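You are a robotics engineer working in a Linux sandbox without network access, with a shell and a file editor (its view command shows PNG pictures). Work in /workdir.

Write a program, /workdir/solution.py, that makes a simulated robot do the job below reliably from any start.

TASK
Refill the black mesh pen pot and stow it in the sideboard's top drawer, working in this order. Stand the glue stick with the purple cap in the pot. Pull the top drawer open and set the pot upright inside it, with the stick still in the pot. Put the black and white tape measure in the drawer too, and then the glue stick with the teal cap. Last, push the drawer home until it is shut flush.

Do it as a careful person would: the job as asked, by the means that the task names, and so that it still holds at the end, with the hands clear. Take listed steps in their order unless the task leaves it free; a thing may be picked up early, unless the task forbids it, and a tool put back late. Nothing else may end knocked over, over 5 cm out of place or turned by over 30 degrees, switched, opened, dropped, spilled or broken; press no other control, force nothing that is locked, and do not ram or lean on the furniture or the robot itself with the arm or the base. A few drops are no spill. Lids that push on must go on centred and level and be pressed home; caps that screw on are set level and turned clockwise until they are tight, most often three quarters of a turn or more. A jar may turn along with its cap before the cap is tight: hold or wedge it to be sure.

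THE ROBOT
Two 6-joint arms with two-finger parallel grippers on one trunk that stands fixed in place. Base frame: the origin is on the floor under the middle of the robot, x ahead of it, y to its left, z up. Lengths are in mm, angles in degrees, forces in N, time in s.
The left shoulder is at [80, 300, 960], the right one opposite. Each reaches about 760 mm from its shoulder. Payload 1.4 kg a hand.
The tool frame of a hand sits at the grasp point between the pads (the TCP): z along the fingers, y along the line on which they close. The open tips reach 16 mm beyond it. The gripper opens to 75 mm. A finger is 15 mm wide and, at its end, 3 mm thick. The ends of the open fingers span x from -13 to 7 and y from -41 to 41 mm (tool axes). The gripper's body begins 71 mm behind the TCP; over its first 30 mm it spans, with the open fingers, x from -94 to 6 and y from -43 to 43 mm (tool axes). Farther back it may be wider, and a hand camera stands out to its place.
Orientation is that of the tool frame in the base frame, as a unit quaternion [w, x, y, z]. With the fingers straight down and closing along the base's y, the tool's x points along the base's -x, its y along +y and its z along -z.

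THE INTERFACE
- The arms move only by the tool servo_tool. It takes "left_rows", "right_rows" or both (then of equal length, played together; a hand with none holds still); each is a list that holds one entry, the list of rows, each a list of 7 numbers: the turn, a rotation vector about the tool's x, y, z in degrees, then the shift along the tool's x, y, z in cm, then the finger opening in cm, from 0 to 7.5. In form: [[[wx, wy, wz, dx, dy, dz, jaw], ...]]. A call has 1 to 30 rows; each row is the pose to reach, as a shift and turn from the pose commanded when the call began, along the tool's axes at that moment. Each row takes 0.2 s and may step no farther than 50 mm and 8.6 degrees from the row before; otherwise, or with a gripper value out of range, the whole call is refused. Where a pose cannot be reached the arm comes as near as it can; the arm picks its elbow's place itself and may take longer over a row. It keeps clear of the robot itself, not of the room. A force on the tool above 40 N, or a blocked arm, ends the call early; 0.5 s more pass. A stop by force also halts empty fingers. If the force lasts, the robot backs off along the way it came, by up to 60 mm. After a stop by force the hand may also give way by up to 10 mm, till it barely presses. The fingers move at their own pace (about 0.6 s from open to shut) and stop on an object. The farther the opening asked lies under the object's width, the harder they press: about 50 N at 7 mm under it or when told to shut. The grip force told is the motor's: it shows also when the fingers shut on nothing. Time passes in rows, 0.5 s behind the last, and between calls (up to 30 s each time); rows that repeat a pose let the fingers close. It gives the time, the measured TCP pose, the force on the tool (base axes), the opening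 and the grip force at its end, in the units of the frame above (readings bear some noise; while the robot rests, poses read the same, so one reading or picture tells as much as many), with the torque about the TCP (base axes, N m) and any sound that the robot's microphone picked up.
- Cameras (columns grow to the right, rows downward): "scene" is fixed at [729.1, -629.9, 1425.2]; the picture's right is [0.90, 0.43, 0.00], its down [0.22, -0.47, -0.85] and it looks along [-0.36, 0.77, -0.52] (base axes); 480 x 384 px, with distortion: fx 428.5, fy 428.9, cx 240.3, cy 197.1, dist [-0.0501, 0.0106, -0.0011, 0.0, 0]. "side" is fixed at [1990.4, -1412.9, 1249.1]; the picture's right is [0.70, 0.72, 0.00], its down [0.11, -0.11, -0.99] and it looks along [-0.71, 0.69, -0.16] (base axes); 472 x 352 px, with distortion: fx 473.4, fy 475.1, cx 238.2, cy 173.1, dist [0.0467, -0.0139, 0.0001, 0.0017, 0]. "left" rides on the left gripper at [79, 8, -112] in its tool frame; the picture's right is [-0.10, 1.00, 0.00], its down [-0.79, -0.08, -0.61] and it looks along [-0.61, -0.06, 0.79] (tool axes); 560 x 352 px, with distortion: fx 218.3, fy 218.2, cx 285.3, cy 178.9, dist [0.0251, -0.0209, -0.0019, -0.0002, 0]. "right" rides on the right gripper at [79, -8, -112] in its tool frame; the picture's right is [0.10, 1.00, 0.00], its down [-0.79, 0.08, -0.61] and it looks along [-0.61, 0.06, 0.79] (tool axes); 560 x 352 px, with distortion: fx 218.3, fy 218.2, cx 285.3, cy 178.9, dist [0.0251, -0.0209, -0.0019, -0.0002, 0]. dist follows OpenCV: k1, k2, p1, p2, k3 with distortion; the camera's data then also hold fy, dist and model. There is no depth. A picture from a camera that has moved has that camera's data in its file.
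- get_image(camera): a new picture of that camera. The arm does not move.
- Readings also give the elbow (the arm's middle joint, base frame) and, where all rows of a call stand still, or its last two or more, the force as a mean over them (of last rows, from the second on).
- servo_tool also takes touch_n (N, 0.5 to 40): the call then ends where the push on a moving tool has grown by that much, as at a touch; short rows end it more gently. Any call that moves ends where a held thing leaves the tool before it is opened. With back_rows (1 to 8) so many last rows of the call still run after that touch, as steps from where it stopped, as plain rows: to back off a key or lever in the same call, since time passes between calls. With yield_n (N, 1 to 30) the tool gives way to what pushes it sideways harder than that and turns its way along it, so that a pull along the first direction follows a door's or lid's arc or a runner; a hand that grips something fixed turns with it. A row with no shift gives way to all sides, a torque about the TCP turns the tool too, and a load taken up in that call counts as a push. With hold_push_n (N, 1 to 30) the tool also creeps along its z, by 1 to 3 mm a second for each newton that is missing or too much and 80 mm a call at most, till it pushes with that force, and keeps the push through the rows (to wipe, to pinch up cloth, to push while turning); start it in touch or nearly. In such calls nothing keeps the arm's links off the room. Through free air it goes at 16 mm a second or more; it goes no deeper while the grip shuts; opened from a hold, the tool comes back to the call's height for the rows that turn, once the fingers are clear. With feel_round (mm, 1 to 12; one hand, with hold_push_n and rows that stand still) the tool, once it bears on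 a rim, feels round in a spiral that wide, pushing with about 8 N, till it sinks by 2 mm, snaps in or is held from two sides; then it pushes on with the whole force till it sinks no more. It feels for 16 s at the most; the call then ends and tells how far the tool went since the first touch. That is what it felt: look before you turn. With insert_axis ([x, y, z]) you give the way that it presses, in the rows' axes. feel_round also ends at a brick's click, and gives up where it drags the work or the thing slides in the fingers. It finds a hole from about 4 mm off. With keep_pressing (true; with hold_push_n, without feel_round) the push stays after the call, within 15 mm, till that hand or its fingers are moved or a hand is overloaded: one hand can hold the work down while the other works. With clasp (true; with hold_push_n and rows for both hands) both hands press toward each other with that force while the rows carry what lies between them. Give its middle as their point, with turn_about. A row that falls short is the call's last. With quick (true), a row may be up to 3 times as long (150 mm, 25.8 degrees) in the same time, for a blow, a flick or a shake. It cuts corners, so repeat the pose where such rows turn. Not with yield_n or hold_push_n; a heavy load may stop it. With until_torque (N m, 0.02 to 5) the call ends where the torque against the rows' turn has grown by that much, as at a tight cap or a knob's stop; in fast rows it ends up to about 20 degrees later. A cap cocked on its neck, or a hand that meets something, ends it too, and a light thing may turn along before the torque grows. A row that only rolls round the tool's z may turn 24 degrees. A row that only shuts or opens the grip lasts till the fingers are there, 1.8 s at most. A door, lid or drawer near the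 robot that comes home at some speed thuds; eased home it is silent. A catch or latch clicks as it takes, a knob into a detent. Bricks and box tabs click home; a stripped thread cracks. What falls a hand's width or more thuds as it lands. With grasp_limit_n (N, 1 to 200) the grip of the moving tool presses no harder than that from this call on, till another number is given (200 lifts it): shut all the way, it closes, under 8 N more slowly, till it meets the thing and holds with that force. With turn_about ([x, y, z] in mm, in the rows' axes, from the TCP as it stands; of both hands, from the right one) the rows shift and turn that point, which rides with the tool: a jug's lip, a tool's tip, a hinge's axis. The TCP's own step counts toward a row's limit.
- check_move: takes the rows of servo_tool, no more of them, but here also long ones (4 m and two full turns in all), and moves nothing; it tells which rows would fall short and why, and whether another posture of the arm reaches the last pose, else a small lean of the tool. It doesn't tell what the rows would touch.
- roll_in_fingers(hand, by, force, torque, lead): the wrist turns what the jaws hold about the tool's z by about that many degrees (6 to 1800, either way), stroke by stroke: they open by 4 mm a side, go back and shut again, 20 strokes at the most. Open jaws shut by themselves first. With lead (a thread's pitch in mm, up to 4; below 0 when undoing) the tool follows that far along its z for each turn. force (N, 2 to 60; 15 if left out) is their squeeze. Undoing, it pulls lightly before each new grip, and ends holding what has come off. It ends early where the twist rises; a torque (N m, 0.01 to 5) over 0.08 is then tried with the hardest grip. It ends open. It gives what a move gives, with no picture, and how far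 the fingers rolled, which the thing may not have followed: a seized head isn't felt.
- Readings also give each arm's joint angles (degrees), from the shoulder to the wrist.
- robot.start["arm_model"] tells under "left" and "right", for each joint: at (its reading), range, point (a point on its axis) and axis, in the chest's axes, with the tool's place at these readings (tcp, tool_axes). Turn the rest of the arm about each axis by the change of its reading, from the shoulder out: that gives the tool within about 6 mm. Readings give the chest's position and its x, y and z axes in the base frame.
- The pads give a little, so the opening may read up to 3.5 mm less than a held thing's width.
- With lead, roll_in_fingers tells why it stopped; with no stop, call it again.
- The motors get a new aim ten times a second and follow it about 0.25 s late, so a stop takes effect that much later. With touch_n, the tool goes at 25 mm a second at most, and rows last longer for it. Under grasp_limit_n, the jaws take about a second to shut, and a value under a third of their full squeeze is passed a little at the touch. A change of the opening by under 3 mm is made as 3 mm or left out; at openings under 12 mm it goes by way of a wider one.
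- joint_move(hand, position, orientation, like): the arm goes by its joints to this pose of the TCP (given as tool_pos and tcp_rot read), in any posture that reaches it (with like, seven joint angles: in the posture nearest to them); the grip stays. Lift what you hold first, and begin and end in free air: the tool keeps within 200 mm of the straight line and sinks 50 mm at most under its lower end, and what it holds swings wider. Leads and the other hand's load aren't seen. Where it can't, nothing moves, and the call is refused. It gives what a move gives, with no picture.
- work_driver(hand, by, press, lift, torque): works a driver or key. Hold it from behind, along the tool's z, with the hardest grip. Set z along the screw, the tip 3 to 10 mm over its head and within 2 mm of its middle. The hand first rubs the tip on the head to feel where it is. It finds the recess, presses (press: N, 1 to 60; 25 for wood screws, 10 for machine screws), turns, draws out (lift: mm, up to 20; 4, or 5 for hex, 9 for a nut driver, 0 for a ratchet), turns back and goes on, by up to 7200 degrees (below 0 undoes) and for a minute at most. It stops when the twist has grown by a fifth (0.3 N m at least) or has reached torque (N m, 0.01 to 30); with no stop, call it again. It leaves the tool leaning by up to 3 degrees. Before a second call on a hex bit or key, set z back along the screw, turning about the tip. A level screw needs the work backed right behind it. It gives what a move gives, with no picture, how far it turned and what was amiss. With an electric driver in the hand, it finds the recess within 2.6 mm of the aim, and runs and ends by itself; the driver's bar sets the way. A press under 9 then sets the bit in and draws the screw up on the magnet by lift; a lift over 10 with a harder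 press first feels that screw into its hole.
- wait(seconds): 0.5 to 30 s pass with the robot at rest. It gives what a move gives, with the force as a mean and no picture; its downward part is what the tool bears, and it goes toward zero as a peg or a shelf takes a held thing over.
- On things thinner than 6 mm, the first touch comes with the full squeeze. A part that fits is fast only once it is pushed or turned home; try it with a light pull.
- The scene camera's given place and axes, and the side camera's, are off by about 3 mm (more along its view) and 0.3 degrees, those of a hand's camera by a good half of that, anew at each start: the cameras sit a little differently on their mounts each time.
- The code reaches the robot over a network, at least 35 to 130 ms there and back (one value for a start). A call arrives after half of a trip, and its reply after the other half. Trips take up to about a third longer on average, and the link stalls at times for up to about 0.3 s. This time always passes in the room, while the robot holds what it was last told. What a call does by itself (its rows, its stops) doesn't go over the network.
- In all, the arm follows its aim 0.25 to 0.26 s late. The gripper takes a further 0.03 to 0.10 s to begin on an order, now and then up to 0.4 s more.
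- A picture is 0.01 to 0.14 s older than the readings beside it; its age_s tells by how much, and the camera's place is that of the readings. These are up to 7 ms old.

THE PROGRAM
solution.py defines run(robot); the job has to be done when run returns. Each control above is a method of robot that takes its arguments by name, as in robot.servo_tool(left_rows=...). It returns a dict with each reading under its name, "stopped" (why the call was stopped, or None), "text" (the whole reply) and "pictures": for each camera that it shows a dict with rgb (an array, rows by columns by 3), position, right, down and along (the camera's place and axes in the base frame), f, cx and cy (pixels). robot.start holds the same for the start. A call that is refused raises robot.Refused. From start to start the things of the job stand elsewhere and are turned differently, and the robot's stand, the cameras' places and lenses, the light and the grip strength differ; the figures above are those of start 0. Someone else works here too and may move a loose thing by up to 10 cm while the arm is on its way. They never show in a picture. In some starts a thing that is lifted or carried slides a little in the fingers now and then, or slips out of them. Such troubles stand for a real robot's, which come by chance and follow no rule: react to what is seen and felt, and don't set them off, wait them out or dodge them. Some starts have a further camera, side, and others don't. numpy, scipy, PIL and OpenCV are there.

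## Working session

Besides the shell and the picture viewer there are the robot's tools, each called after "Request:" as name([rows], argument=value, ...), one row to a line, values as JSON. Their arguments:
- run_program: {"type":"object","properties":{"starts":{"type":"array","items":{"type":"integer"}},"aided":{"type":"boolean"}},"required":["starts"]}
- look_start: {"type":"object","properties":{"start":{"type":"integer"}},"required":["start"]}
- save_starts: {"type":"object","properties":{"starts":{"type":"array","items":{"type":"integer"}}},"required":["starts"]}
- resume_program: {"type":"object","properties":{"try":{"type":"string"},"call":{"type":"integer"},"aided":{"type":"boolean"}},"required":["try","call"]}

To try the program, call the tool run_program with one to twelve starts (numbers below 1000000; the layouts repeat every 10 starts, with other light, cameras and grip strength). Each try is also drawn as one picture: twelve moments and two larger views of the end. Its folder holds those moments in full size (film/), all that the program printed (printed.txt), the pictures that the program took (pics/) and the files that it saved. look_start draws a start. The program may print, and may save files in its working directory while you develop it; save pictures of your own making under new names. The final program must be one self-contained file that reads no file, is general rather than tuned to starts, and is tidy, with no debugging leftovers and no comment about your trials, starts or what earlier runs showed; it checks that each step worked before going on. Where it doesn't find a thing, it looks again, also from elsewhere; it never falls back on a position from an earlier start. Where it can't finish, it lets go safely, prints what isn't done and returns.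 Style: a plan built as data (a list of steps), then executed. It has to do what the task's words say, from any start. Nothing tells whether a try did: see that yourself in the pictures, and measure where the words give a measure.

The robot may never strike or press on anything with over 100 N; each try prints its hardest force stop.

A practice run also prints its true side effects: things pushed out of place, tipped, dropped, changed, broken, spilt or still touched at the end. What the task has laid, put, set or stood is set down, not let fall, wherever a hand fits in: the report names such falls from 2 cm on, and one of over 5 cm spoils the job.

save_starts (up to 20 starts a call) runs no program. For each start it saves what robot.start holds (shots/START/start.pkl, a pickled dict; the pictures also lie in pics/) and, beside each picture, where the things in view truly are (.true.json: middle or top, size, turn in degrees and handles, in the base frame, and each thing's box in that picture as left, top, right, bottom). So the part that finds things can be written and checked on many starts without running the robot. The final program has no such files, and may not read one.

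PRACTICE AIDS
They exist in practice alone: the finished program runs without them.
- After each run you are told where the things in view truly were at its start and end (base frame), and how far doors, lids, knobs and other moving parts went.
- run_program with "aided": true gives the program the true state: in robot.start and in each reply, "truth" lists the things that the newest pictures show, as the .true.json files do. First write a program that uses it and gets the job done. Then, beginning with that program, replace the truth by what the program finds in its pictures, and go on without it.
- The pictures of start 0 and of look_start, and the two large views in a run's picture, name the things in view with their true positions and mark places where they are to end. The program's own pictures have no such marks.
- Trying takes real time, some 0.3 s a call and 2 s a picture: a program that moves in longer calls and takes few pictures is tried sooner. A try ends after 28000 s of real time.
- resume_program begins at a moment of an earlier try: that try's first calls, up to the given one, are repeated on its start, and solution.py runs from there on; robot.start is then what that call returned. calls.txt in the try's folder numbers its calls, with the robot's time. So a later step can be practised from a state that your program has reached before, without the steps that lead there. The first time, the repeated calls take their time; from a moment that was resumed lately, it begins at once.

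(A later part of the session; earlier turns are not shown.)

```bash
cd /workdir && cat dev/p_vision.py
```

```text
# ---------------------------------------------------------------- seeing

def ramp(values, zero, one):
    return np.clip((values - zero) / (one - zero), 0.0, 1.0)


def colour_channels(rgb, region):
    """How well each pixel fits each colour, with the light's cast and level taken from the wood in the region."""
    logs = np.log(rgb + 6.0)
    level = logs.mean(-1)
    tint = cv2.GaussianBlur(logs[..., [0, 2]] - logs[..., [1]], (0, 0), 0.6)
    wood = usual = np.array([0.13, -0.24], np.float32)
    for radius in (0.16 if region.mean() > 0.9 else 0.22, 0.16, 0.12, 0.1, 0.08):
        like = (np.linalg.norm(tint - wood, axis=-1) < radius) & (level > 4.0) & region
        wood = np.median(tint[like], 0) if like.sum() > 1000 else usual
    level -= np.median(level[like]) if like.sum() > 1000 else 4.85
    tint += usual - wood

    def near(colour, inner, outer):
        return ramp(np.linalg.norm(tint - np.float32(colour), axis=-1), outer, inner)

    red, blue = tint[..., 0], tint[..., 1]
    return {"wood": near((0.16, -0.28), 0.13, 0.22) * ramp(level, -0.9, -0.6),
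            "dark": near((0.0, 0.0), 0.33, 0.5) * ramp(level, -0.4, -0.9),
            "black": near((0.0, 0.0), 0.2, 0.4) * ramp(level, -0.6, -1.4),
            "white": near((0.0, 0.0), 0.1, 0.2) * ramp(level, -0.6, -0.25),
            "purple": ramp(blue, 0.1, 0.35) * ramp(red, 0.02, 0.15),
            "teal": ramp(red, -0.2, -0.4) * ramp(blue, -0.2, -0.1),
            "green": ramp(red, -0.02, -0.15) * ramp(blue, -0.12, -0.25)}


class View:
    """A picture without its distortion, split into colours."""

    def __init__(self, picture, on_hand, board=None):
        self.on_hand = on_hand
        self.origin = np.array(picture["position"], float)
        self.axes = Rotation.from_matrix(np.array([picture[k] for k in ("right", "down", "along")]).T).as_matrix()
        self.focal = np.array([picture["f"], picture["fy"]])
        self.centre = np.array([picture["cx"], picture["cy"]])
        lens = np.vstack([np.c_[np.diag(self.focal), self.centre], UP])
        maps = cv2.initUndistortRectifyMap(lens, np.array(picture["dist"], float), None, lens,
                                           picture["rgb"].shape[1::-1], cv2.CV_32F)
        self.rgb = cv2.remap(picture["rgb"], *maps, cv2.INTER_CUBIC, None, cv2.BORDER_REPLICATE).astype(np.float32)
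        self.seen = cv2.remap(np.ones(self.rgb.shape[:2], np.uint8), *maps, cv2.INTER_NEAREST) > 0
        self.colours = colour_channels(self.rgb, self.region(board.wood(self.origin)) if board else self.seen)

    def turn_about(self, pivot, turn):
        self.origin, self.axes = pivot + turn.apply(self.origin - pivot), turn.as_matrix() @ self.axes

    def depth(self, points):
        return (points - self.origin) @ self.axes[:, 2]

    def project(self, points):
        local = (points - self.origin) @ self.axes
        return self.centre + self.focal * local[..., :2] / np.maximum(local[..., 2:], 1.0)

    def region(self, points):
        """The part of the picture that the hull of the points covers, with a narrow margin."""
        mask = np.zeros(self.seen.shape, np.uint8)
        points = points[self.depth(points) > 10]
        if len(points) > 2:
            hull = cv2.convexHull(np.round(self.project(points)).astype(np.int32))
            cv2.fillConvexPoly(mask, hull, 1)
            cv2.polylines(mask, [hull], True, 1, 6)
        return mask > 0

    def hide(self, points):
        self.seen &= ~self.region(points)

    def sample(self, image, pixels):
        """The image's values at the pixels; NaN where they are hidden."""
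        image = np.where(self.seen, image, np.float32("nan"))
        return map_coordinates(image, [pixels[..., 1], pixels[..., 0]], order=1, cval=np.nan)


Outline = namedtuple("Outline", "colour points sign facing", defaults=(1.0, None))
Outline.__doc__ = "The hull of the points has the colour inside (sign 1) or outside (-1), if it faces the camera."
Sighting = namedtuple("Sighting", "position turn quality")


def stick_outlines(colour):
    return [Outline(colour, np.vstack([ring(STICK_R, CAP_Z, STICK_H - 2), ring(STICK_R - 2, STICK_H)])),
            Outline("white", ring(STICK_R, 0, CAP_Z))]


def pot_outlines():
    """The base, the rim, and the opening within the rim as it shows from the pot's +x side."""
    opening = ring(36.3, 94.5, count=32)
    opening[:, 2] += 3.2 * np.clip(opening[:, 0] / 12, -1, 1)
    return [Outline("dark", ring(40, 0, 7, count=32)), Outline("dark", ring(40, 91, POT_H - 0.5, count=32)),
            Outline("dark", opening, -1.0)]


def tape_outlines():
    arch = [(34 * np.cos(a), 32 + 33 * np.sin(a)) for a in np.radians(np.arange(-15, 196, 15))] + [(33, 0), (-33, 0)]
    faces = [ring(27, s * 15.5)[:, [0, 2, 1]] + 32 * UP for s in (-1, 1)]
    case = np.array([(x, y, z) for x, z in arch for y in (-14.9, 14.9)])
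    button = np.array([(35 * np.cos(a), y, 32 + 35 * np.sin(a)) for a in np.radians([34, 48, 62]) for y in (-7, 7)])
    labels = [Outline("white", face, facing=np.sign(face[0]) * [0, 1, 0]) for face in faces]
    return [Outline("dark", case), Outline("white", button, facing=np.array([0.55, 0, 0.83])), *labels]


def bottle_outlines():
    body = ring(1, 0, 70) * [52, 29, 1]
    label = ring(1, 8, 95, count=36) * [52, 29, 1]
    return [Outline("green", ring(17, 203, 226, count=12)), Outline("green", cuboid((-46, -35), (-5, 5), (198, 236))),
            Outline("green", label[label[:, 1] < -12], facing=np.array([0, -1, 0])), Outline("wood", body, -1.0)]


def knob_outline(u, z):
    head = np.vstack([ring(KNOB_WIDTH / 2 * np.cos(a), 11 * np.sin(a)) for a in np.radians(np.arange(-75, 76, 25))])
    return Outline("black", head[:, [0, 2, 1]] + [u, 0, z])


OUTLINES = {
    "purple stick": stick_outlines("purple"),
    "teal stick": stick_outlines("teal"),
    "pot": pot_outlines(),
    "tape": tape_outlines(),
    "bottle": bottle_outlines(),
    "knob": [knob_outline(0, 0)],
    "knobs": [knob_outline(0, 0), knob_outline(0, -236), knob_outline(-265, 0), knob_outline(265, 0)],
    "sideboard": [Outline("wood", np.vstack([cuboid(np.linspace(-TOP_U, TOP_U, 29), TOP_V, (TOP_Z - 20, TOP_Z)),
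                                             cuboid(np.linspace(-680, 680, 29), (22, TOP_V[1]), (100,))]))],
}


def contrast(view, outlines, positions, turns, slack):
    """For each placing of a thing, how well its outlines part their colours from the surroundings, up to 1."""
    angles = np.arange(32) * np.pi / 16
    normals = np.stack([np.cos(angles), np.sin(angles)], 1)
    gap = (1.0 + slack * view.focal[0] / np.maximum(view.depth(positions), 50))[:, None, None] * normals
    total, weight = 0.0, 0.0
    for outline in outlines:
        pixels = view.project(positions[:, None] + outline.points @ turns.transpose(0, 2, 1))
        corners = np.take_along_axis(pixels, (pixels @ normals[::2].T).argmax(1)[..., None], 1)
        border = np.stack([corners, (corners + np.roll(corners, -1, 1)) / 2], 2).reshape(-1, 32, 2)
        inner, outer = (view.sample(view.colours[outline.colour], border + s * gap) for s in (-1, 1))
        steps = np.nan_to_num(outline.sign * (inner - outer), nan=0.2).mean(1)
        shown = 1.0 if outline.facing is None else facing(view, positions, turns @ outline.facing)
        total, weight = total + shown * steps, weight + shown
    return total / weight


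def facing(view, positions, normals):
    towards = view.origin - positions
    return ramp((towards * normals).sum(-1) / np.linalg.norm(towards, axis=-1), 0.25, 0.6)


def edges(view, outline, position, turn, reach):
    """Points along an outline, with the normal there, the edge found within reach, and its strength."""
    depths = view.depth(position + turn.apply(outline.points))
    points = outline.points[depths >= min(20, np.sort(depths)[-3])]
    pixels = view.project(position + turn.apply(points))
    order = cv2.convexHull(pixels.astype(np.float32), returnPoints=False)[:, 0]
    order = np.r_[order, order[0]]
    sides = np.diff(pixels[order], axis=0)
    lengths = np.linalg.norm(sides, axis=1)
    along = np.r_[0, np.cumsum(np.minimum(lengths, 300))]
    marks = np.arange(0, along[-1], max(2.0, along[-1] / 300))
    side = np.searchsorted(along, marks, "right") - 1
    points = np.stack([np.interp(marks, along, column) for column in points[order].T], 1)
    normals = sides[side, ::-1] * [1, -1] / lengths[side, None]
    pixels = view.project(position + turn.apply(points))

    offsets = np.arange(-reach - 2, reach + 2.1, 0.5)
    probes = pixels[:, None] + offsets[:, None] * normals[:, None]
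    colour = outline.sign * view.sample(view.colours[outline.colour], probes)
    rgb = np.stack([view.sample(view.rgb[..., k], probes) for k in range(3)], -1)
    colour, rgb = ((np.roll(a, 1, 0) + a + np.roll(a, -1, 0)) / 3 for a in (colour, rgb))
    step = (colour[:, :-8] + colour[:, 2:-6] - colour[:, 6:-2] - colour[:, 8:]) / 2
    slope = np.linalg.norm(rgb[:, 3:-5] - rgb[:, 5:-3], axis=-1)
    offsets = offsets[4:-4]
    merit = np.nan_to_num(ramp(step, 0.1, 0.35) * slope) * np.exp(-(offsets / (reach + 1)) ** 2)
    rows, best = np.arange(len(points)), np.clip(merit.argmax(1), 1, len(offsets) - 2)
    before, peak, after = (np.nan_to_num(slope[rows, best + k]) for k in (-1, 0, 1))
    found = offsets[best] + np.clip(0.25 * (after - before) / np.maximum(2 * peak - before - after, 1e-3), -0.5, 0.5)
    strength = np.where(np.isnan(step[:, len(offsets) // 2]), np.nan, np.nan_to_num(ramp(step[rows, best], 0.1, 0.4)))
    return points, normals, pixels + found[:, None] * normals, strength


def refine(view, outlines, position, turn, spread, slack):
    """Fits a thing's outlines to edges up to slack mm away; spread is how far its position and turn may be off."""
    def placing(change):
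        return position + change[:3], Rotation.from_rotvec(change[3:], degrees=True) * turn

    def misses(change):
        place, rotation = placing(change)
        return ((view.project(place + rotation.apply(points)) - targets) * normals).sum(1)

    change = np.zeros(6)
    widest = np.clip(slack * view.focal[0] / np.linalg.norm(position - view.origin), 4, 16)
    for reach in np.round(np.geomspace(widest, 2, 6)):
        place, rotation = placing(change)
        shown = [o for o in outlines if o.facing is None or facing(view, place, rotation.apply(o.facing)) > 0.5]
        found = [edges(view, outline, place, rotation, reach) for outline in shown]
        points, normals, targets, strength = map(np.concatenate, zip(*found))
        for _ in range(3):
            miss = misses(change)
            weights = np.nan_to_num(strength) / (1 + (3 * miss / reach) ** 2) ** 2
            slopes = np.stack([misses(change + 0.01 * e) - miss for e in np.eye(6)], 1) / 0.01
            prior = 1.0 / np.square(spread)
            change -= np.linalg.solve(slopes.T * weights @ slopes + np.diag(prior),
                                      slopes.T * weights @ miss + prior * change)
    support = np.nan_to_num(strength * ramp(np.abs(misses(change)), 1.8, 0.9), nan=0.25)
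    shares = np.concatenate([np.full(len(part[0]), 1 / len(part[0])) for part in found])
    return Sighting(*placing(change), np.average(support, weights=shares))


def search(view, outlines, positions, turns, spread, slack=2.0, tries=8):
    """The best fit among all the positions and turns; None if nothing there has the thing's colour."""
    first = outlines[0]
    probe = first.points.mean(0) + 0.7 * (first.points - first.points.mean(0))[::len(first.points) // 7]
    matrices = turns.as_matrix()
    colour = view.sample(view.colours[first.colour],
                         view.project(positions[:, None, None] + probe @ matrices.transpose(0, 2, 1)))
    in_view = (view.depth(positions + first.points.mean(0)) > 50)[:, None] & ~np.isnan(colour).all(-1)
    place, turn = np.nonzero(in_view & (np.nan_to_num(colour, nan=0.3).mean(-1) > 0.25))
    if not len(place):
        return None
    scores = np.concatenate([contrast(view, outlines, positions[place[part]], matrices[turn[part]], slack)
                             for part in np.array_split(np.arange(len(place)), len(place) // 4000 + 1)])
    sightings = []
    while len(sightings) < tries and scores.max() > 0.1:
        k = scores.argmax()
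        sightings.append(refine(view, outlines, positions[place[k]], turns[turn[k]], spread, 3 * slack))
        scores[np.linalg.norm(positions[place] - positions[place[k]], axis=1) < 4 * slack] = 0
    return max(sightings, key=lambda s: s.quality, default=None)


def yaws(*degrees):
    return Rotation.from_euler("z", np.array(degrees, float)[:, None], degrees=True)


def yaw_of(turn):
    x = turn.apply([1.0, 0.0, 0.0])
    return np.degrees(np.arctan2(x[1], x[0]))


def sight_sideboard(view):
    """Finds the wooden top with the wall rising behind it and the room beyond its ends."""
    wood = cuboid(np.linspace(-665, 665, 11), (40, 220, 405), (TOP_Z,))
    other = np.vstack([cuboid(np.linspace(-665, 665, 11), (TOP_V[1] + 25,), (TOP_Z + 10,)),
                       cuboid((-TOP_U - 35, TOP_U + 35), (60, 170, 280, 390), (TOP_Z + 10,))])
    signs = np.r_[np.full(len(wood), 1.0), np.full(len(other), -1.5)]
    image = cv2.GaussianBlur(view.colours["wood"], (0, 0), 1.5)
    origins = cuboid(np.arange(-600, 900, 30), np.arange(200, 760, 20), (0,))
    placings = []
    for turn in yaws(*range(-90, 91, 3)):
        values = view.sample(image, view.project(turn.apply(origins)[:, None] + turn.apply(np.vstack([wood, other]))))
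        scores = np.nan_to_num(values - 0.4) @ signs
        placings.append((scores.max(), turn.apply(origins[scores.argmax()]), turn))
    fits = [refine(view, OUTLINES["sideboard"], origin, turn, (60, 60, 2, 0.2, 0.2, 5), 50)
            for _, origin, turn in sorted(placings, key=lambda p: -p[0])[:3]]
    best = max(fits, key=lambda s: s.quality)
    return Sideboard(best.position * [1, 1, 0], yaw_of(best.turn)) if best.quality > 0.25 else None


def sight_knobs(view, board, outlines, near, reach, sure):
    """Looks for the top drawer's knob within reach (u, v, z) of the place given."""
    steps = cuboid(*(np.arange(-r, r + 1, step) for r, step in zip(reach, (6, 20 if view.on_hand else 6, 6))))
    rolls, spread = ((-3, 0, 3), (30, 30, 30, 4, 4, 4)) if view.on_hand else ((0,), (20, 20, 2, 0.3, 0.3, 1))
    turns = Rotation.from_euler("ZY", [(board.yaw, roll) for roll in rolls], degrees=True)
    found = search(view, OUTLINES[outlines], near + board.point(*steps.T) - board.origin, turns, spread, 4.0, 4)
    return found.position if found and found.quality > sure else None


def sight_edge(view, board, vs, z):
    """The v, among these, of a front edge of the wood at this height; None if none shows."""
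    us, slopes = np.arange(-160, 161, 8), np.arange(-0.12, 0.13, 0.015)
    lines = board.point(us, vs[:, None, None] + slopes[:, None] * us, z)
    behind, before = (view.sample(view.colours["wood"], view.project(lines + d * board.v)) for d in (4, -4))
    steps = np.nan_to_num(behind - before).mean(-1).max(-1)
    return vs[steps.argmax()] if steps.max() > 0.2 else None


def sight_clutter(view, board):
    """Points of the drawer's floor that are not seen to be clear."""
    points = board.point(*cuboid(np.arange(-160, 161, 4), np.arange(85 - board.pulled, -10, 4), (FLOOR_Z,)).T)
    logs = cv2.GaussianBlur(np.log(view.rgb + 6), (0, 0), 1.0)
    change = cv2.morphologyEx(logs, cv2.MORPH_GRADIENT, np.ones((3, 3))).max(-1)
    return points[~(view.sample(change, view.project(points)) < 0.3)]


def righting(sighting):
    """The turn that takes out the tilt which the hand's play gives to a sighting of a standing thing."""
    return Rotation.align_vectors([UP], [sighting.turn.apply(UP)])[0]


def turned(sighting, pivot, turn):
    return Sighting(pivot + turn.apply(sighting.position - pivot), turn * sighting.turn, sighting.quality)
```

```bash
cd /workdir && cat dev/p_job.py
```

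```text
# ---------------------------------------------------------------- planning

Kind = namedtuple("Kind", "grip_height opening widths release sure")
STICK = Kind(grip_height=86.0, opening=62.0, widths=(17.0, 28.0), release=10.0, sure=0.5)
KINDS = {"purple stick": STICK, "teal stick": STICK,
         "pot": Kind(grip_height=89.0, opening=30.0, widths=(1.5, 10.0), release=17.0, sure=0.45),
         "tape": Kind(grip_height=46.0, opening=72.0, widths=(26.0, 38.0), release=16.0, sure=0.6)}


class Grasp(namedtuple("Grasp", "name heading lean side height")):
    """The hand's attitude, and how far to the left of the thing's axis and above its foot the pads sit."""

    def at(self, foot, above=0.0):
        beside = self.side * heading_vector(self.heading + 90)
        return pose(foot + beside + (self.height + above) * UP, self.heading, self.lean)

    def load(self):
        """Spheres round the held thing, in tool axes."""
        if self.name == "pot":
            centres, radius = ring(26, 15, 50, 85, count=8), 15
        elif self.name == "tape":
            centres, radius = cuboid((-19, 0, 19), (0,), (18, 50)), 18
        else:
            centres, radius = cuboid((0,), (0,), (13, 38, 62, 85)), 13
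        hand = self._replace(heading=0).at(np.zeros(3))
        return np.c_[(centres - hand[:3]) @ tool_axes(hand), np.full(len(centres), radius)]


def thing_solids(name, sighting):
    """The room that a thing takes up."""
    tiers = {"pot": [(0, 40, 0, 102)], "tape": [(22, 17, 0, 67)],
             "bottle": [(24, 29, 0, 135), (16, 24, 0, 165), (0, 22, 0, 200), (40, 19, 195, 275)]}
    z = sighting.position[2]
    return [solid(sighting.position, yaw_of(sighting.turn), (half, 0), (z + low, z + high), radius)
            for half, radius, low, high in tiers.get(name, [(0, STICK_R, 0, STICK_H)])]


def margins(arm, poses, opening, solids, load=None):
    """For each pose, the degrees to spare at the joints and the gap between the arm and the solids."""
    flat = poses.reshape(-1, 6)
    spare, links, radii = arm.solve(flat)
    spheres = np.vstack([*arm.spheres(opening), *([] if load is None else [load])])
    centres = flat[:, None, :3] + spheres[:, :3] @ tool_axes(flat).transpose(0, 2, 1)
    shoulder = solid(arm.base, 0, (0, 0), (800, 1030), 62)
    gap = np.minimum((distance(centres, solids + [shoulder]) - spheres[:, 3]).min(1),
                     (distance(links, solids) - radii).min(1))
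    return spare.reshape(poses.shape[:-1]), gap.reshape(poses.shape[:-1])


def merit(arm, ways, opening, solids, load=None):
    """Rates each way, a row of poses. Below zero it is out of reach or runs into something."""
    spare, gap = (values.min(1) for values in margins(arm, np.asarray(ways), opening, solids, load))
    return 30 + np.minimum(gap, 35) + np.minimum(spare, 12) - 200 * (spare < 3) - 100 * (gap < 2)


def look_pose(target, height, heading, lean, angle=18.0):
    """The pose at this height from which the hand's camera shows the target just ahead of the fingers."""
    camera = tool_axes(pose(np.zeros(3), 0, lean)) @ CAMERA
    back = (height + camera[2] - target[2]) * np.tan(np.radians(lean + angle)) + camera[0]
    return pose(target * [1, 1, 0] - back * heading_vector(heading) + height * UP, heading, lean)


def grasp_look(grasp, foot):
    return look_pose(grasp.at(foot, -35)[:3], foot[2] + 150, grasp.heading, grasp.lean)


def lifted(arm, p):
    """A pose above p that carries a thing clear of the others."""
    return shifted(p, 130 * UP - 30 * heading_vector(arm.azimuth(p)))


# ---------------------------------------------------------------- the job

class Job:
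    def __init__(self, robot):
        self.robot = robot
        self.hands = [Hand(robot, "left"), Hand(robot, "right")]
        self.hand = self.hands[0]
        self.board = None
        self.things = {}
        self.clutter = np.zeros((0, 3))
        self.stick_offset = None
        self.grasp = None

    # Looking

    def view(self, camera=None):
        hand = self.hand
        camera = camera or hand.side
        view = View(self.robot.get_image(camera=camera)["pictures"][camera], camera == hand.side, self.board)
        for other in self.hands:
            for hull in other.hulls(with_arm=other.side != camera):
                view.hide(hull)
        if self.grasp:
            load = self.grasp.load()
            corners = load[:, None, :3] + 0.85 * load[:, None, 3:] * cuboid(*[(-1, 1)] * 3)
            view.hide(hand.position + corners.reshape(-1, 3) @ hand.axes.T)
        if view.on_hand:
            view.turn_about(hand.position, hand.correction())
        return view

    def spot(self, name, view, radius=None, sure=None):
        """Looks for a thing within the radius of where it was last seen, or all over the top."""
        if radius is None:
            places = self.board.point(*cuboid(np.arange(-TOP_U, TOP_U, 6), np.arange(*TOP_V, 6), (TOP_Z,)).T)
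        else:
            steps = np.arange(-radius, radius + 1, 5)
            x, y, z = self.things[name].position
            places = cuboid(x + steps, y + steps, (TOP_Z if z > KNOB_Z else FLOOR_Z,))
        if view.on_hand:
            places = np.vstack([places + z * UP for z in (-12, 0, 12)])
        if name == "tape" and "pot" in self.things:
            places = places[np.linalg.norm(places - self.things["pot"].position, axis=1) > 45]
        front = np.degrees(np.arctan2(-view.axes[1, 2], -view.axes[0, 2]))
        turns = yaws(*range(0, 360, 15)) if name in ("tape", "bottle") else yaws(front)
        spread = (30, 30, 10, 2, 2, 30) if view.on_hand else (30, 30, 2, 1, 1, 30)
        found = search(view, OUTLINES[name], places, turns, spread, 3.0 if view.on_hand else 2.0)
        if found is None or found.quality < (sure or KINDS[name].sure):
            return False
        pivot, turn = self.hand.position if view.on_hand else found.position, righting(found)
        self.things[name] = turned(found, pivot, turn)
        if view.on_hand and found.quality > 0.6:
            view.turn_about(pivot, turn ** 0.7)
            self.hand.correct(turn ** 0.7)
        return True

    def spot_stick_in_pot(self, view):
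        """Finds the purple cap within the pot's rim."""
        foot = self.things["pot"].position
        steps = np.arange(-32, 33, 4)
        places = cuboid(steps, steps, (POT_FLOOR, POT_FLOOR - 10))
        places = places[np.hypot(places[:, 0], places[:, 1]) < 33]
        cap = search(view, OUTLINES["purple stick"][:1], foot + places, yaws(0), (10, 10, 4, 10, 10, 1), 3.0, 3)
        if cap is None or cap.quality < 0.4:
            return False
        self.stick_offset = (cap.position + cap.turn.apply(90 * UP) - foot) * [1, 1, 0]
        return True

    def on_top(self):
        return [name for name, thing in self.things.items() if name in KINDS and thing.position[2] > KNOB_Z]

    def viewpoints(self):
        """Views of the whole top: from the scene camera, then from the hands at places along its front."""
        for hand in self.hands:
            self.travel(hand, hand.rest)
        yield self.view("scene")
        for u in (-300, 0, -550, 300):
            target = self.board.point(u, 200.0, TOP_Z)
            self.use_nearest(target)
            poses = [look_pose(target, 1030, self.hand.arm.azimuth(target), lean, 22) for lean in range(0, 41, 5)]
            merits = merit(self.hand.arm, [[p] for p in poses], 75, self.solids()) - np.arange(len(poses))
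            if merits.max() > 0:
                self.travel(self.hand, poses[merits.argmax()])
                yield self.view()

    def seek(self, *names):
        missing = list(names)
        for view in self.viewpoints():
            missing = [name for name in missing if not self.spot(name, view)]
            if not missing:
                return
        raise Trouble("cannot find the " + " or the ".join(missing))

    # Moving

    def solids(self, without=None):
        parts = [TRUNK] + (self.board.solids() if self.board else [])
        for name, sighting in self.things.items():
            if name != without:
                parts += thing_solids(name, sighting)
        return parts

    def use(self, hand):
        if hand is not self.hand:
            self.travel(self.hand, self.hand.rest)
        self.hand = hand

    def use_nearest(self, point):
        self.use(min(self.hands, key=lambda hand: np.linalg.norm(point - hand.arm.base)))

    def travel(self, hand, goal):
        """Takes the hand to the goal by the way with the most room."""
        start, held = hand.aim, self.grasp if hand is self.hand else None
        if np.abs(goal - start).max() < 1:
            return

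        def raised(p, height, back):
            lean = p[4] if held else np.clip(p[4], 15, 45)
            return pose([*(p[:3] - back * heading_vector(hand.arm.azimuth(p)))[:2], max(height, p[2])], p[3], lean)

        def rating(route):
            way = np.vstack([line(a, b) for a, b in zip([start] + route, route)])
            spare, gap = margins(hand.arm, way, max(hand.width, hand.jaw), self.solids(held and held.name),
                                 held and held.load())
            from_ends = np.minimum(*(np.linalg.norm(way[:, :3] - p[:3], axis=1) for p in (start, goal)))
            gap = gap + np.maximum(0, 25 - 0.4 * from_ends)
            return min(gap.min(), 40) + min(spare.min(), 6) - 200 * (spare.min() < 1) - 0.15 * len(way)

        routes = [[goal]]
        for height, back in itertools.product((860, 930, 980, 1030, 1070), (0, 50, 110, -50)):
            first, last = raised(start, height, back), raised(goal, height, back)
            routes += [[first, last, goal], [first, goal], [last, goal]]
        arrived = hand.move(*max(routes, key=rating), speed=120 if held else 180)
        self.check_grip()
        if not arrived:
            hand.arm.unreached.append(goal)
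            raise Trouble(f"the {hand.side} arm was stopped on its way")

    def check_grip(self):
        if self.grasp and self.hand.width < KINDS[self.grasp.name].widths[0]:
            name, self.grasp = self.grasp.name, None
            raise Trouble(f"the {name} slipped out of the fingers")

    # Taking and setting down

    def plan_grasp(self, name, plan_drop):
        """The grasp with the most room, both here and where the thing is to go."""
        arm, kind, thing = self.hand.arm, KINDS[name], self.things[name]
        ahead = arm.azimuth(thing.position)
        if name == "tape":
            headings = [arm.unwound(yaw_of(thing.turn) + turn, thing.position) for turn in (0, 180)]
        else:
            headings = ahead + np.arange(-100, 101, 10)
        solids, options = self.solids(name), []
        for side, lean in itertools.product((-POT_R, POT_R) if name == "pot" else (0,), range(0, 51, 5)):
            grasps = [Grasp(name, heading, lean, side, kind.grip_height) for heading in headings]
            ways = [[g.at(thing.position), g.at(thing.position, 40), grasp_look(g, thing.position),
                     lifted(arm, g.at(thing.position))] for g in grasps]
            merits = merit(arm, ways, kind.opening, solids) - 0.05 * np.abs(np.array(headings) - ahead)
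            if name == "pot" and self.stick_offset is not None:
                merits += [min(np.linalg.norm(self.stick_offset - 0.55 * side * heading_vector(g.heading + 90)), 28)
                           for g in grasps]
            grasp = grasps[merits.argmax()]
            if merits.max() > -50:
                options.append((merits.max() + plan_drop(grasp)[0] - 0.4 * abs(lean - 20), grasp))
        if not options:
            raise Trouble(f"the {name} is out of reach")
        return max(options, key=lambda option: option[0])[1]

    def look_over(self, name):
        """Finds a thing and its neighbours with the hand's camera. Tells whether it stands where it stood."""
        view, before = self.view(), dict(self.things)
        if not self.spot(name, view, 140):
            self.seek(name)
            return False
        shift = self.things[name].position - before[name].position
        stayed = np.linalg.norm(shift) < 45
        if stayed:
            # The others were placed by the same camera, so they share this offset.
            self.things.update({other: thing._replace(position=thing.position + shift * [1, 1, 0])
                                for other, thing in before.items() if other != name and thing.position[2] > KNOB_Z})
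        for other in set(self.on_top()) - {name, self.grasp and self.grasp.name}:
            self.spot(other, view, 140, sure=0.7)
        if name == "pot" and not self.grasp:
            self.spot_stick_in_pot(view)
        return stayed

    def close_in(self, grasp):
        """Brings the open fingers round the thing, steering by the hand's camera."""
        hand, name = self.hand, grasp.name
        self.travel(hand, grasp.at(self.things[name].position, 50))
        for above, within in ((38, 6.0), (0, 4.0)):
            for _ in range(3):
                aimed = self.things[name].position
                if not hand.settle(grasp.at(aimed, above)) or not self.spot(name, self.view(), 20, sure=0.4):
                    return False
                off = grasp.at(self.things[name].position, above)[:3] - hand.position
                if np.linalg.norm(off * [1, 1, 0.3 if above else 0.6]) < within:
                    break
            if np.linalg.norm(off) > 12:
                return False
        return True

    def pick(self, name, plan_drop):
        kind = KINDS[name]
        if name not in self.on_top():
            self.seek(name)
        for _ in range(6):
            self.use_nearest(self.things[name].position)
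            hand = self.hand
            grasp = self.plan_grasp(name, plan_drop)
            hand.jaw = kind.opening
            self.travel(hand, grasp_look(grasp, self.things[name].position))
            if not self.look_over(name):
                continue
            grasp = self.plan_grasp(name, plan_drop)
            if self.close_in(grasp):
                hand.grip(0)
                if kind.widths[0] < hand.width < kind.widths[1]:
                    break
                hand.grip(kind.opening)
            hand.move(shifted(hand.aim, 70 * UP), speed=60)
        else:
            raise Trouble(f"cannot get hold of the {name}")
        self.grasp = grasp._replace(height=hand.position[2] - TOP_Z)
        for goal, speed in ((shifted(hand.aim, 30 * UP), 50), (lifted(hand.arm, hand.aim), 100)):
            hand.move(goal, speed=speed)
            self.check_grip()

    def set_down(self, foot):
        """Lowers the held thing until it bears, lets go and lifts the fingers clear."""
        hand, grasp = self.hand, self.grasp
        while hand.aim[2] > grasp.at(foot, 26)[2]:
            lag = hand.position[2] - hand.aim[2]
            hand.move(shifted(hand.aim, -min(hand.aim[2] - grasp.at(foot, 20)[2], 45) * UP), speed=60)
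            self.check_grip()
            if hand.position[2] - hand.aim[2] > max(lag, 0) + 14:
                hand.move(shifted(hand.aim, 70 * UP), speed=60)
                raise Trouble(f"the {grasp.name} met something on the way down")
        heights = [hand.position[2]]
        while len(heights) < 4 or heights[-4] - heights[-1] > 3.5:
            if heights[-1] < grasp.at(foot, -35)[2]:
                raise Trouble(f"found nothing under the {grasp.name}")
            hand.move(shifted(hand.aim, -4 * UP), speed=40)
            self.check_grip()
            heights.append(hand.position[2])
        hand.move(shifted(hand.aim, 6 * UP), speed=40)
        hand.grip(hand.width + KINDS[grasp.name].release)
        self.things[grasp.name] = Sighting(foot, yaws(grasp.heading)[0], 1.0)
        self.grasp = None
        hand.move(shifted(hand.aim, 65 * UP), speed=60)

    # The stick into the pot

    def plan_insertion(self, grasp):
        arm, foot = self.hand.arm, self.things["pot"].position + POT_FLOOR * UP
        turns = np.arange(-90, 91, 10)
        grasps = [grasp._replace(heading=arm.azimuth(foot) + turn) for turn in turns]
        ways = [[g.at(foot), g.at(foot, 120), self.pot_look(g)] for g in grasps]
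        solids = [part for name, thing in self.things.items() if name not in ("pot", grasp.name)
                  for part in thing_solids(name, thing)] + self.board.solids()
        merits = merit(arm, ways, 34, solids) - 0.05 * np.abs(turns)
        return merits.max(), grasps[merits.argmax()]

    def pot_look(self, grasp):
        """A pose from which the pot shows beside the held stick."""
        foot = self.things["pot"].position - 75 * heading_vector(grasp.heading + 90)
        return look_pose(foot + 50 * UP, grasp.at(foot, 130)[2], grasp.heading, grasp.lean, 13)

    def fill_pot(self, name):
        if not self.grasp:
            self.pick(name, self.plan_insertion)
        hand = self.hand
        for _ in range(5):
            self.grasp = self.plan_insertion(self.grasp)[1]
            self.travel(hand, self.pot_look(self.grasp))
            if not self.look_over("pot"):
                continue
            hand.settle(shifted(self.grasp.at(self.things["pot"].position, 122),
                                -70 * heading_vector(self.grasp.heading + 40)), speed=90)
            self.check_grip()
            if self.spot("pot", self.view(), 20, sure=0.35):
                break
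        else:
            raise Trouble("cannot get over the pot")
        foot = self.things["pot"].position
        hand.settle(self.grasp.at(foot, 118))
        grasp = self.grasp
        self.set_down(np.r_[foot[:2], TOP_Z + POT_FLOOR])
        del self.things[name]
        self.travel(hand, grasp_look(grasp, foot))

    def pot_filled(self, name):
        view = self.view()
        return self.spot("pot", view, 140) and self.spot_stick_in_pot(view)

    # The drawer

    def use_drawer_hand(self):
        """Takes the arm that has the most room in front of the sideboard."""
        self.use(min(self.hands, key=lambda hand: self.board.local(hand.arm.base)[1]))

    def spot_knobs(self, reach):
        """Finds the shut drawer's knob among the others, from one place or another in front of them."""
        hand, board = self.hand, self.board
        hand.jaw = 62.0
        for u, back in ((0, 220), (90, 250), (-90, 190)):
            self.travel(hand, pose(board.point(u, -back, KNOB_Z + 100), board.yaw + 90, 45))
            knob = sight_knobs(self.view(), board, "knobs", board.point(0.0, 0.0, KNOB_Z), (reach, 20, 54), 0.45)
            if knob is not None:
                return knob
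        raise Trouble("cannot make out the knobs of the shut sideboard")

    def attitudes(self):
        arm, ahead = self.hand.arm, self.board.yaw + 90
        return [np.array([ahead - arm.sign * turn, lean, bank]) for turn, lean, bank in
                itertools.product((-5, 0, 5, 10), (57, 62, 67, 72), range(-45, 46, 9))]

    def pull_length(self, start):
        """How far the arm can draw the knob back from this pose."""
        lengths = np.arange(0, 286, 5)
        spare, gap = margins(self.hand.arm, np.array([shifted(start, -d * self.board.v) for d in lengths]), 40, [TRUNK])
        return lengths[max(np.argmin(np.r_[(spare > 3) & (gap > 10), False]) - 1, 0)]

    def open_drawer(self):
        if self.board.pulled > ENOUGH_PULL:
            return
        self.use_drawer_hand()
        hand, board = self.hand, self.board
        knob = board.point(0.0, -board.pulled, KNOB_Z) if board.pulled > 20 else self.spot_knobs(72)
        hand.jaw = 62.0
        poses = np.array([np.r_[board.point(0.0, -4.0, KNOB_Z), attitude] for attitude in self.attitudes()])
        spare, gap = margins(hand.arm, poses, 62, board.solids(knob=False))
        merits = (np.minimum([self.pull_length(p) for p in poses], 270) + 4 * np.minimum(gap, 4)
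                  + np.minimum(spare, 10) - 0.2 * np.abs(poses[:, 5]))
        attitude = poses[merits.argmax(), 3:]
        self.travel(hand, np.r_[knob - 85 * board.v, attitude])
        for short in (85, 38, 4):
            for _ in range(3):
                hand.settle(np.r_[knob - short * board.v, attitude])
                knob = sight_knobs(self.view(), board, "knob", knob, (42, 40, 42) if short > 50 else (18, 0, 18), 0.4)
                if knob is None:
                    hand.move(shifted(hand.aim, (short - 85) * board.v), speed=60)
                    raise Trouble("lost sight of the drawer's knob")
                if np.linalg.norm(knob - short * board.v - hand.position) < 4 + short / 4:
                    break
        hand.grip(0)
        if abs(hand.width - KNOB_WIDTH) < 5:
            start = hand.position
            hand.move(shifted(hand.aim, -min(self.pull_length(hand.aim), 285 - board.pulled) * board.v), speed=80)
            hand.move(shifted(hand.aim, 0.6 * ((hand.position - hand.aim[:3]) @ board.v) * board.v), speed=40)
            board.pulled += (start - hand.position) @ board.v
        held = abs(hand.width - KNOB_WIDTH) < 5
        hand.grip(70)
        away = np.cross(hand.axes[:, 1], board.v)
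        away *= np.sign(away[2]) / np.linalg.norm(away)
        hand.move(shifted(hand.aim, 50 * away - 14 * board.v), speed=60)
        self.travel(hand, hand.rest)
        if not held:
            raise Trouble("the fingers did not hold the drawer's knob")

    def look_into_drawer(self):
        board = self.board
        middle = board.point(20.0, (INSIDE_V[0] - board.pulled) / 2, FLOOR_Z)
        if self.on_top():
            self.use_nearest(self.things[self.on_top()[0]].position)
        self.hand.jaw = 75.0
        self.travel(self.hand, look_pose(middle, 900, self.hand.arm.azimuth(middle), 5, 16))
        return self.view()

    def drawer_open(self):
        """Measures the opening as the arm that is to fill the drawer sees it."""
        view, board = self.look_into_drawer(), self.board
        top = sight_edge(view, board, np.arange(-35.0, 56.0, 2), 778)
        front = sight_edge(view, board, np.arange(-330.0, -50.0, 2), 777)
        if top is None or front is None:
            return False
        board.origin, board.pulled = board.point(0.0, top - TOP_V[0], 0.0), top - TOP_V[0] + 22 - front
        self.clutter = sight_clutter(view, board)
        return board.pulled > ENOUGH_PULL

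    def plan_place(self, grasp, wish):
        """The clear place on the drawer's floor nearest to the wish, and the heading for it."""
        arm, board = self.hand.arm, self.board
        places = cuboid(range(-130, 131, 20), np.arange(100, min(board.pulled - 20, 230), 15), (FLOOR_Z,))
        feet = board.point(*(places - [0, board.pulled, 0]).T)
        room = np.linalg.norm(feet[:, None] - self.clutter, axis=2).min(1, initial=70)
        liking = 0.5 * room - 0.08 * np.linalg.norm(places[:, :2] - wish, axis=1)
        options = [(k, grasp._replace(heading=arm.azimuth(feet[k]) + turn), liking[k] - 0.03 * abs(turn))
                   for k in np.argsort(-liking)[:50] for turn in (-30, -15, 0, 15, 30)]
        ways = [[g.at(feet[k], above) for above in (0, 50, 100, 170, 260)] for k, g, _ in options]
        opening = sum(KINDS[grasp.name].widths) / 2 + KINDS[grasp.name].release
        merits = merit(arm, ways, opening, self.solids(grasp.name), grasp.load()) + [o[2] for o in options]
        k, grasp, _ = options[merits.argmax()]
        return merits.max(), grasp, feet[k]

    def stow(self, name, wish):
        if not self.grasp:
            self.pick(name, lambda grasp: self.plan_place(grasp, wish))
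        rating, self.grasp, foot = self.plan_place(self.grasp, wish)
        if rating < 0:
            raise Trouble(f"no room for the {name} in the drawer")
        hand, over = self.hand, self.grasp.at(foot, 260)
        self.travel(hand, over)
        hand.move(self.grasp.at(foot, 110), speed=90)
        hand.settle(self.grasp.at(foot, 65))
        self.check_grip()
        self.set_down(foot)
        hand.move(over, speed=120)

    def stowed(self, name, wish):
        view, foot = self.look_into_drawer(), self.things[name]
        found = self.spot(name, view, 50, sure=0.33) and (name != "pot" or self.spot_stick_in_pot(view))
        self.things[name] = foot
        return found

    def plan_push(self):
        """Where to begin. The hand lies on its side, so that its knuckles stay clear of the overhanging top."""
        board, arm = self.board, self.hand.arm
        starts = np.array([pose(board.point(-arm.sign * u, PUSHED_V - board.pulled - 45, z),
                                board.yaw + 90 + arm.sign * (90 - turn), 0, -arm.sign * tilt)
                           for u, z, turn, tilt in itertools.product(
                               (55, 110, 150), (700, 730), (0, 10, 15, 20), range(50, 81, 5))])
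        ways = starts[:, None] + np.r_[board.v, 0, 0, 0] * np.linspace(0, board.pulled + 75, 7)[:, None]
        return starts[np.argmax(merit(arm, ways, 0, [TRUNK]) + 1.2 * np.abs(starts[:, 5]))]

    def shut_drawer(self):
        """Pushes on the drawer's front with the shut fingertips, and eases it home."""
        self.use_drawer_hand()
        hand, board = self.hand, self.board
        hand.jaw = 0.0
        self.travel(hand, self.plan_push())
        hand.clicked = False
        for _ in range(30):
            left = PUSHED_V - board.local(hand.position)[1]
            step, speed = (min(left - 25, 100), 35) if left > 35 else (2.5 if hand.clicked else 4, 20)
            done = hand.move(shifted(hand.aim, step * board.v), speed=speed)
            if not done or left < 35 and hand.force @ board.v < (-22 if hand.clicked else -30):
                break
        board.pulled = 0.0 if hand.clicked else max(PUSHED_V - board.local(hand.position)[1], 0.0)
        lag = (hand.aim[:3] - hand.position) @ board.v
        hand.move(shifted(hand.aim, -(lag + 45) * board.v), speed=60)

    def drawer_shut(self):
        """The catch has clicked, and the drawer's knob stands in line with the others."""
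        return self.hand.clicked and self.spot_knobs(72) is not None

    # Start and end

    def clear_hands(self):
        for hand in self.hands:
            self.travel(hand, hand.rest)

    def find_sideboard(self):
        for hand in self.hands:
            hand.move(shifted(hand.aim, max(0, 1000 - hand.aim[2]) * UP), hand.rest)
        for camera in ["scene"] + [name for name in self.robot.start["pictures"] if name != "scene"]:
            view = self.view(camera)
            board = self.board = sight_sideboard(view)
            if board:
                break
        else:
            raise Trouble("cannot make out the sideboard")
        knob = sight_knobs(view, board, "knobs", board.point(0.0, 0.0, KNOB_Z), (TOP_U, 24, 0), 0.4)
        if knob is None:
            self.use_drawer_hand()
            board.origin = board.point(board.local(self.hand.arm.base)[0] + 80, 0.0, 0.0)
            knob = board.point(board.local(self.spot_knobs(450))[0], 0.0, 0.0)
        board.origin = knob * [1, 1, 0]

    def find_things(self):
        self.spot("bottle", self.view("scene"), sure=0.3)
        self.seek("pot", "purple stick", "teal stick", "tape")


Step = namedtuple("Step", "words action check arguments", defaults=(None, ()))

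PLAN = [
    Step("find the sideboard", Job.find_sideboard),
    Step("find the things on it", Job.find_things),
    Step("stand the purple glue stick in the pot", Job.fill_pot, Job.pot_filled, ("purple stick",)),
    Step("pull the top drawer open", Job.open_drawer, Job.drawer_open),
    Step("set the pot in the drawer", Job.stow, Job.stowed, ("pot", (70, 135))),
    Step("put the tape measure in the drawer", Job.stow, Job.stowed, ("tape", (-40, 185))),
    Step("put the teal glue stick in the drawer", Job.stow, Job.stowed, ("teal stick", (-55, 115))),
    Step("push the drawer shut", Job.shut_drawer, Job.drawer_shut),
    Step("take the hands clear", Job.clear_hands),
]


def carry_out(job, step):
    for _ in range(4):
        try:
            step.action(job, *step.arguments)
            if step.check is None or step.check(job, *step.arguments):
                return True
            print(f"{step.words}: the check failed")
        except (Trouble, job.robot.Refused) as trouble:
            print(f"{step.words}: {trouble}")
    return False


def run(robot):
    job = Job(robot)
    for index, step in enumerate(PLAN):
        if not carry_out(job, step):
            print("Not done: " + "; ".join(later.words for later in PLAN[index:]))
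            return
```

```bash
cd /workdir && cat dev/log.py dev/lib.py dev/show.py dev/m.py dev/edit.py dev/mkresume.py dev/resume_tail.py; ls runs | tail -20
```

```text
# ==== practice logging ====
import pickle, traceback, functools
LOG = open('log.txt', 'w'); STATE = dict(depth=0, n=0, calls=0)
def fmt(x):
    if isinstance(x, Sighting): return 'S(%s yaw%.0f tilt%.0f q%.2f)' % (fmt(x.position), yaw_of(x.turn), np.degrees(np.arccos(min(1, x.turn.apply(UP)[2]))), x.quality)
    if isinstance(x, np.ndarray): return '[' + ' '.join('%.1f' % v for v in x.ravel()[:6]) + ']'
    if isinstance(x, (float, np.floating)): return '%.1f' % x
    if isinstance(x, (tuple, list)): return '(' + ','.join(fmt(v) for v in x[:6]) + ')'
    if isinstance(x, Hand): return x.side
    if isinstance(x, (str, int, bool, np.bool_, np.integer)) or x is None: return str(x)
    return '.'
def log(t): LOG.write(' ' * STATE['depth'] + t + '\n'); LOG.flush()
def traced(cls, name, enter=True, extra=None):
    f = getattr(cls, name)
    @functools.wraps(f)
    def g(self, *a, **k):
        if enter: log('> %s %s' % (name, fmt(a)))
        STATE['depth'] += 1
        try: r = f(self, *a, **k)
        except Trouble as e:
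            if not getattr(e, 'told', 0): log('!! TROUBLE %s' % e); e.told = 1
            raise
        finally: STATE['depth'] -= 1
        if r is not None or not enter or extra: log('< %s %s %s %s' % (name, '' if enter else fmt(a), fmt(r), extra(self, *a) if extra else ''))
        return r
    setattr(cls, name, g)
for n in 'seek look_over close_in pick set_down travel'.split(): traced(Job, n)
traced(Job, 'plan_grasp', False)
traced(Job, 'spot', False, lambda s, n, *a: fmt(s.things.get(n)) + ' raw ' + fmt(STATE.get('raw')) + ' droop ' + fmt(s.hand.droop.as_rotvec(degrees=True)))
traced(Job, 'spot_stick_in_pot', False, lambda s, *a: fmt(s.stick_offset) + ' raw ' + fmt(STATE.get('raw')))
_search = search
def search(*a, **k): STATE['raw'] = r = _search(*a, **k); return r
_knobs = sight_knobs
def sight_knobs(*a): r = _knobs(*a); log('knob %s raw %s' % (fmt(r), fmt(STATE.get('raw')))); return r
_edge = sight_edge
def sight_edge(*a): r = _edge(*a); log('edge %s' % fmt(r)); return r
def stepped(f):
    def g(job, *a):
        log('=== %s %s' % (f.__name__, fmt(a))); r = f(job, *a)
        log('=== %s -> %s board %s' % (f.__name__, r, job.board and fmt((job.board.origin, job.board.yaw, job.board.pulled)))); return r
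    return g
PLAN = [s._replace(action=stepped(s.action), check=s.check and stepped(s.check)) for s in PLAN]
_play = Hand.play
def play(self, poses, **k):
    r = _play(self, poses, **k); o = STATE['reply']
    log('%s #%d t%.0f aim %s err %s F %s w%.1f %s %s%s' % (self.side[0], STATE['calls'], o['clock'], fmt(poses[-1]), fmt(self.position - poses[-1][:3]), fmt(self.force), self.width, o.get('heard', ''), (o['stopped'] or '')[:110], '' if r else ' RESYNC'))
    return r
Hand.play = play
_init = Job.__init__
def init(self, robot): _init(self, robot); STATE['job'] = self
Job.__init__ = init
class Proxy:
    def __init__(s, r): s.r = r; s.start = r.start; s.Refused = r.Refused
    def servo_tool(s, **k): STATE['calls'] += 1; STATE['reply'] = o = s.r.servo_tool(**k); return o
    def get_image(s, camera):
        STATE['calls'] += 1; STATE['n'] += 1; o = dict(s.r.get_image(camera=camera)); j = STATE['job']
        o['grasp'] = j.grasp and tuple(j.grasp); o['arms'] = {h.side: dict(droop=h.droop.as_quat(), p=h.position, R=h.axes, width=h.width, aim=h.aim) for h in j.hands}
        o['board'] = j.board and (j.board.origin, j.board.yaw, j.board.pulled); o['things'] = {k: (t.position, t.turn.as_quat()) for k, t in j.things.items()}
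        pickle.dump(o, open('snap_%03d_%s_x.pkl' % (STATE['n'], camera), 'wb')); log('snap %d %s' % (STATE['n'], camera))
        for t in o.get('truth', []):
            if t['name'] in ('glue stick', 'pen pot', 'tape measure'): log('   T %s %s tilt %s z %s' % (t['name'], t['centre'], t.get('tilt'), t.get('foot_top_z')))
        return o
_run = run
def run(robot):
    try: _run(Proxy(robot))
    except Exception: log(traceback.format_exc()); print(traceback.format_exc()[-600:])
from data import *
import time
class DBG:
    move=staticmethod(lambda *a:None)
for f in ('p_motion','p_vision'): exec(compile(open(f'/workdir/dev/{f}.py').read(),f,'exec'),globals())
np.set_printoptions(precision=1,suppress=True,linewidth=220)
STARTS=list(range(11))+list(range(12,20))
def draw(view,outlines,s,img=None,k=1,col=(0,0,255)):
    if img is None:
        img=(view.rgb[...,::-1]*np.where(view.seen,1,.6)[...,None]+np.where(view.seen,0,40)[...,None]*np.array([1,0,0])).astype(np.uint8)
        if k!=1: img=cv2.resize(img,None,fx=k,fy=k,interpolation=cv2.INTER_CUBIC)
    if s is None: return img
    for o in outlines:
        if o.facing is not None and facing(view,s.position,s.turn.apply(o.facing))<.5: continue
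        P=s.position+s.turn.apply(o.points); P=P[view.depth(P)>20]
        h=cv2.convexHull((((view.project(P)+.5)*k-.5)*16).astype(np.int32)); cv2.polylines(img,[h],True,col,1,cv2.LINE_AA,4)
    return img
def hide_arms(v,p,arms,cam):
    for side,a in arms.items():
        cover(v,a['p'],a['R'],a['width'])
        if side!=cam:
            h,b,pt=Rotation.from_matrix(a['R']).as_euler('ZXY',degrees=True); A=Arm(side)
            _,links,r=A.solve(pose(a['p'],h,wrap(180-pt),b)[None]); 
            for c,rr in zip(links[0],r): v.hide(c+rr*.75*cuboid(*[(-1,1)]*3))
            for x,y,z,rr in A.spheres(a['width'])[1]: v.hide(a['p']+a['R']@[x,y,z]+rr*.75*cuboid(*[(-1,1)]*3))
def start_arms(st):
    return {s:dict(p=np.array(st[s+'_tool_pos']),R=Rotation.from_quat(np.roll(st[s+'_tcp_rot'],-1)).as_matrix(),width=75.) for s in ('left','right')}
def foot(t): return np.array([*t['centre'][:2],t['foot_top_z'][0]],float)
TURNS={'tape':yaws(*range(0,360,15)),'bottle':yaws(*range(0,360,20))}
def turns_for(n,v): return TURNS.get(n,yaws(np.degrees(np.arctan2(-v.axes[1,2],-v.axes[0,2]))))
def snap_view(o,cam=None):
    cam=cam or list(o['pictures'])[0]; v=View(o['pictures'][cam],cam!='scene',o.get('board') and Sideboard(*o['board']))
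    for side,a in o['arms'].items():
        h=Hand.__new__(Hand); h.side=side; h.arm=Arm(side); h.position=a['p']; h.axes=a['R']; h.width=a['width']; h.aim=a['aim']
        for hull in h.hulls(side!=cam): v.hide(hull)
    return v
def load(run,n):
    f=glob.glob(f'/workdir/runs/{run}*/snap_{n:03d}_*.pkl')[0]; return pickle.load(open(f,'rb'))
def thing(o,n): p,q=o['things'][n]; return Sighting(p,Rotation.from_quat(q),1)

def start_snap(i):
    st=pickle.load(open(f'/workdir/shots/{i}/start.pkl','rb')); arms=start_arms(st)
    for side,a in arms.items():
        h,b,pt=Rotation.from_matrix(a['R']).as_euler('ZXY',degrees=True); a['aim']=pose(a['p'],h,wrap(180-pt),b)
    return dict(pictures=st['pictures'],arms=arms)
# show.py RUN cols scale n,n,n : snaps with the things as known AFTER each snap (from the next snap)
from lib import *
from util import mont
run,cols,k=sys.argv[1],int(sys.argv[2]),float(sys.argv[3]); ims=[];L=[]
for n in map(int,sys.argv[4].split(',')):
    o=load(run,n); v=snap_view(o); img=draw(v,[],None,k=k)
    if len(sys.argv)>5:
        try: o2=load(run,n+1)
        except IndexError: o2=o
        for name in o2['things']:
            s=thing(o2,name)
            if v.depth(s.position)>60:
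                try: draw(v,OUTLINES[name],s,img,k)
                except Exception as e: pass
    ims.append(img);L.append(str(n))
mont(ims,'/workdir/view/a.png',cols,1,labels=L)
# m.py cols scale run:n run:n ...
from lib import *
from util import mont
cols,k=int(sys.argv[1]),float(sys.argv[2]); ims=[]
for a in sys.argv[3:]:
    run,n=a.split(':'); ims.append(draw(snap_view(load(run,int(n))),[],None,k=k))
mont(ims,'/workdir/view/a.png',cols,1,labels=sys.argv[3:])
def sub(f,*pairs):
    s=open(f).read()
    for a,b in pairs:
        assert s.count(a)==1,(f,s.count(a),a)
        s=s.replace(a,b)
    open(f,'w').write(s)
def between(f,a,b,new):
    s=open(f).read(); assert s.count(a)==1,(s.count(a),a); i=s.index(a); j=s.index(b,i) if b else len(s); open(f,'w').write(s[:i]+new+s[j:])
# mkresume.py RUN SNAP FIRST_STEP : appends a tail that restores the job's state
import sys,glob,pickle,subprocess,numpy as np
o=pickle.load(open(glob.glob(f'/workdir/runs/{sys.argv[1]}/snap_{int(sys.argv[2]):03d}*')[0],'rb'))
S=dict(board=(o['board'][0].tolist(),float(o['board'][1]),float(o['board'][2])),things={k:(p.tolist(),q.tolist()) for k,(p,q) in o['things'].items()},arms={s:dict(droop=a['droop'].tolist()) for s,a in o['arms'].items()})
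subprocess.run('/workdir/build.sh'); open('/workdir/solution.py','a').write(f'\nSNAP={S!r}\nFIRST={sys.argv[3]}\n'+open('/workdir/dev/resume_tail.py').read())

# ==== resume: state from a snap ====
def run(robot):
    import glob
    try:
        job = Job(Proxy(robot))
        o = pickle.load(open(SNAP, 'rb')) if isinstance(SNAP, str) else SNAP
        job.board = Sideboard(np.array(o['board'][0]), *o['board'][1:])
        job.things = {k: Sighting(np.array(p), Rotation.from_quat(q), 1.0) for k, (p, q) in o['things'].items()}
        for h in job.hands: h.droop = Rotation.from_quat(o['arms'][h.side]['droop'])
        for index, step in enumerate(PLAN[FIRST:]):
            if not carry_out(job, step): print('Not done', step.words); return
    except Exception: log(traceback.format_exc()); print(traceback.format_exc()[-600:])
006_start6
006_start7
007_start0
008_start0
009_start1
009_start2
009_start3
009_start4
009_start5
010_start1
010_start2
010_start3
010_start4
010_start5
011_start2
011_start5
011_start6
011_start7
011_start8
011_start9
```

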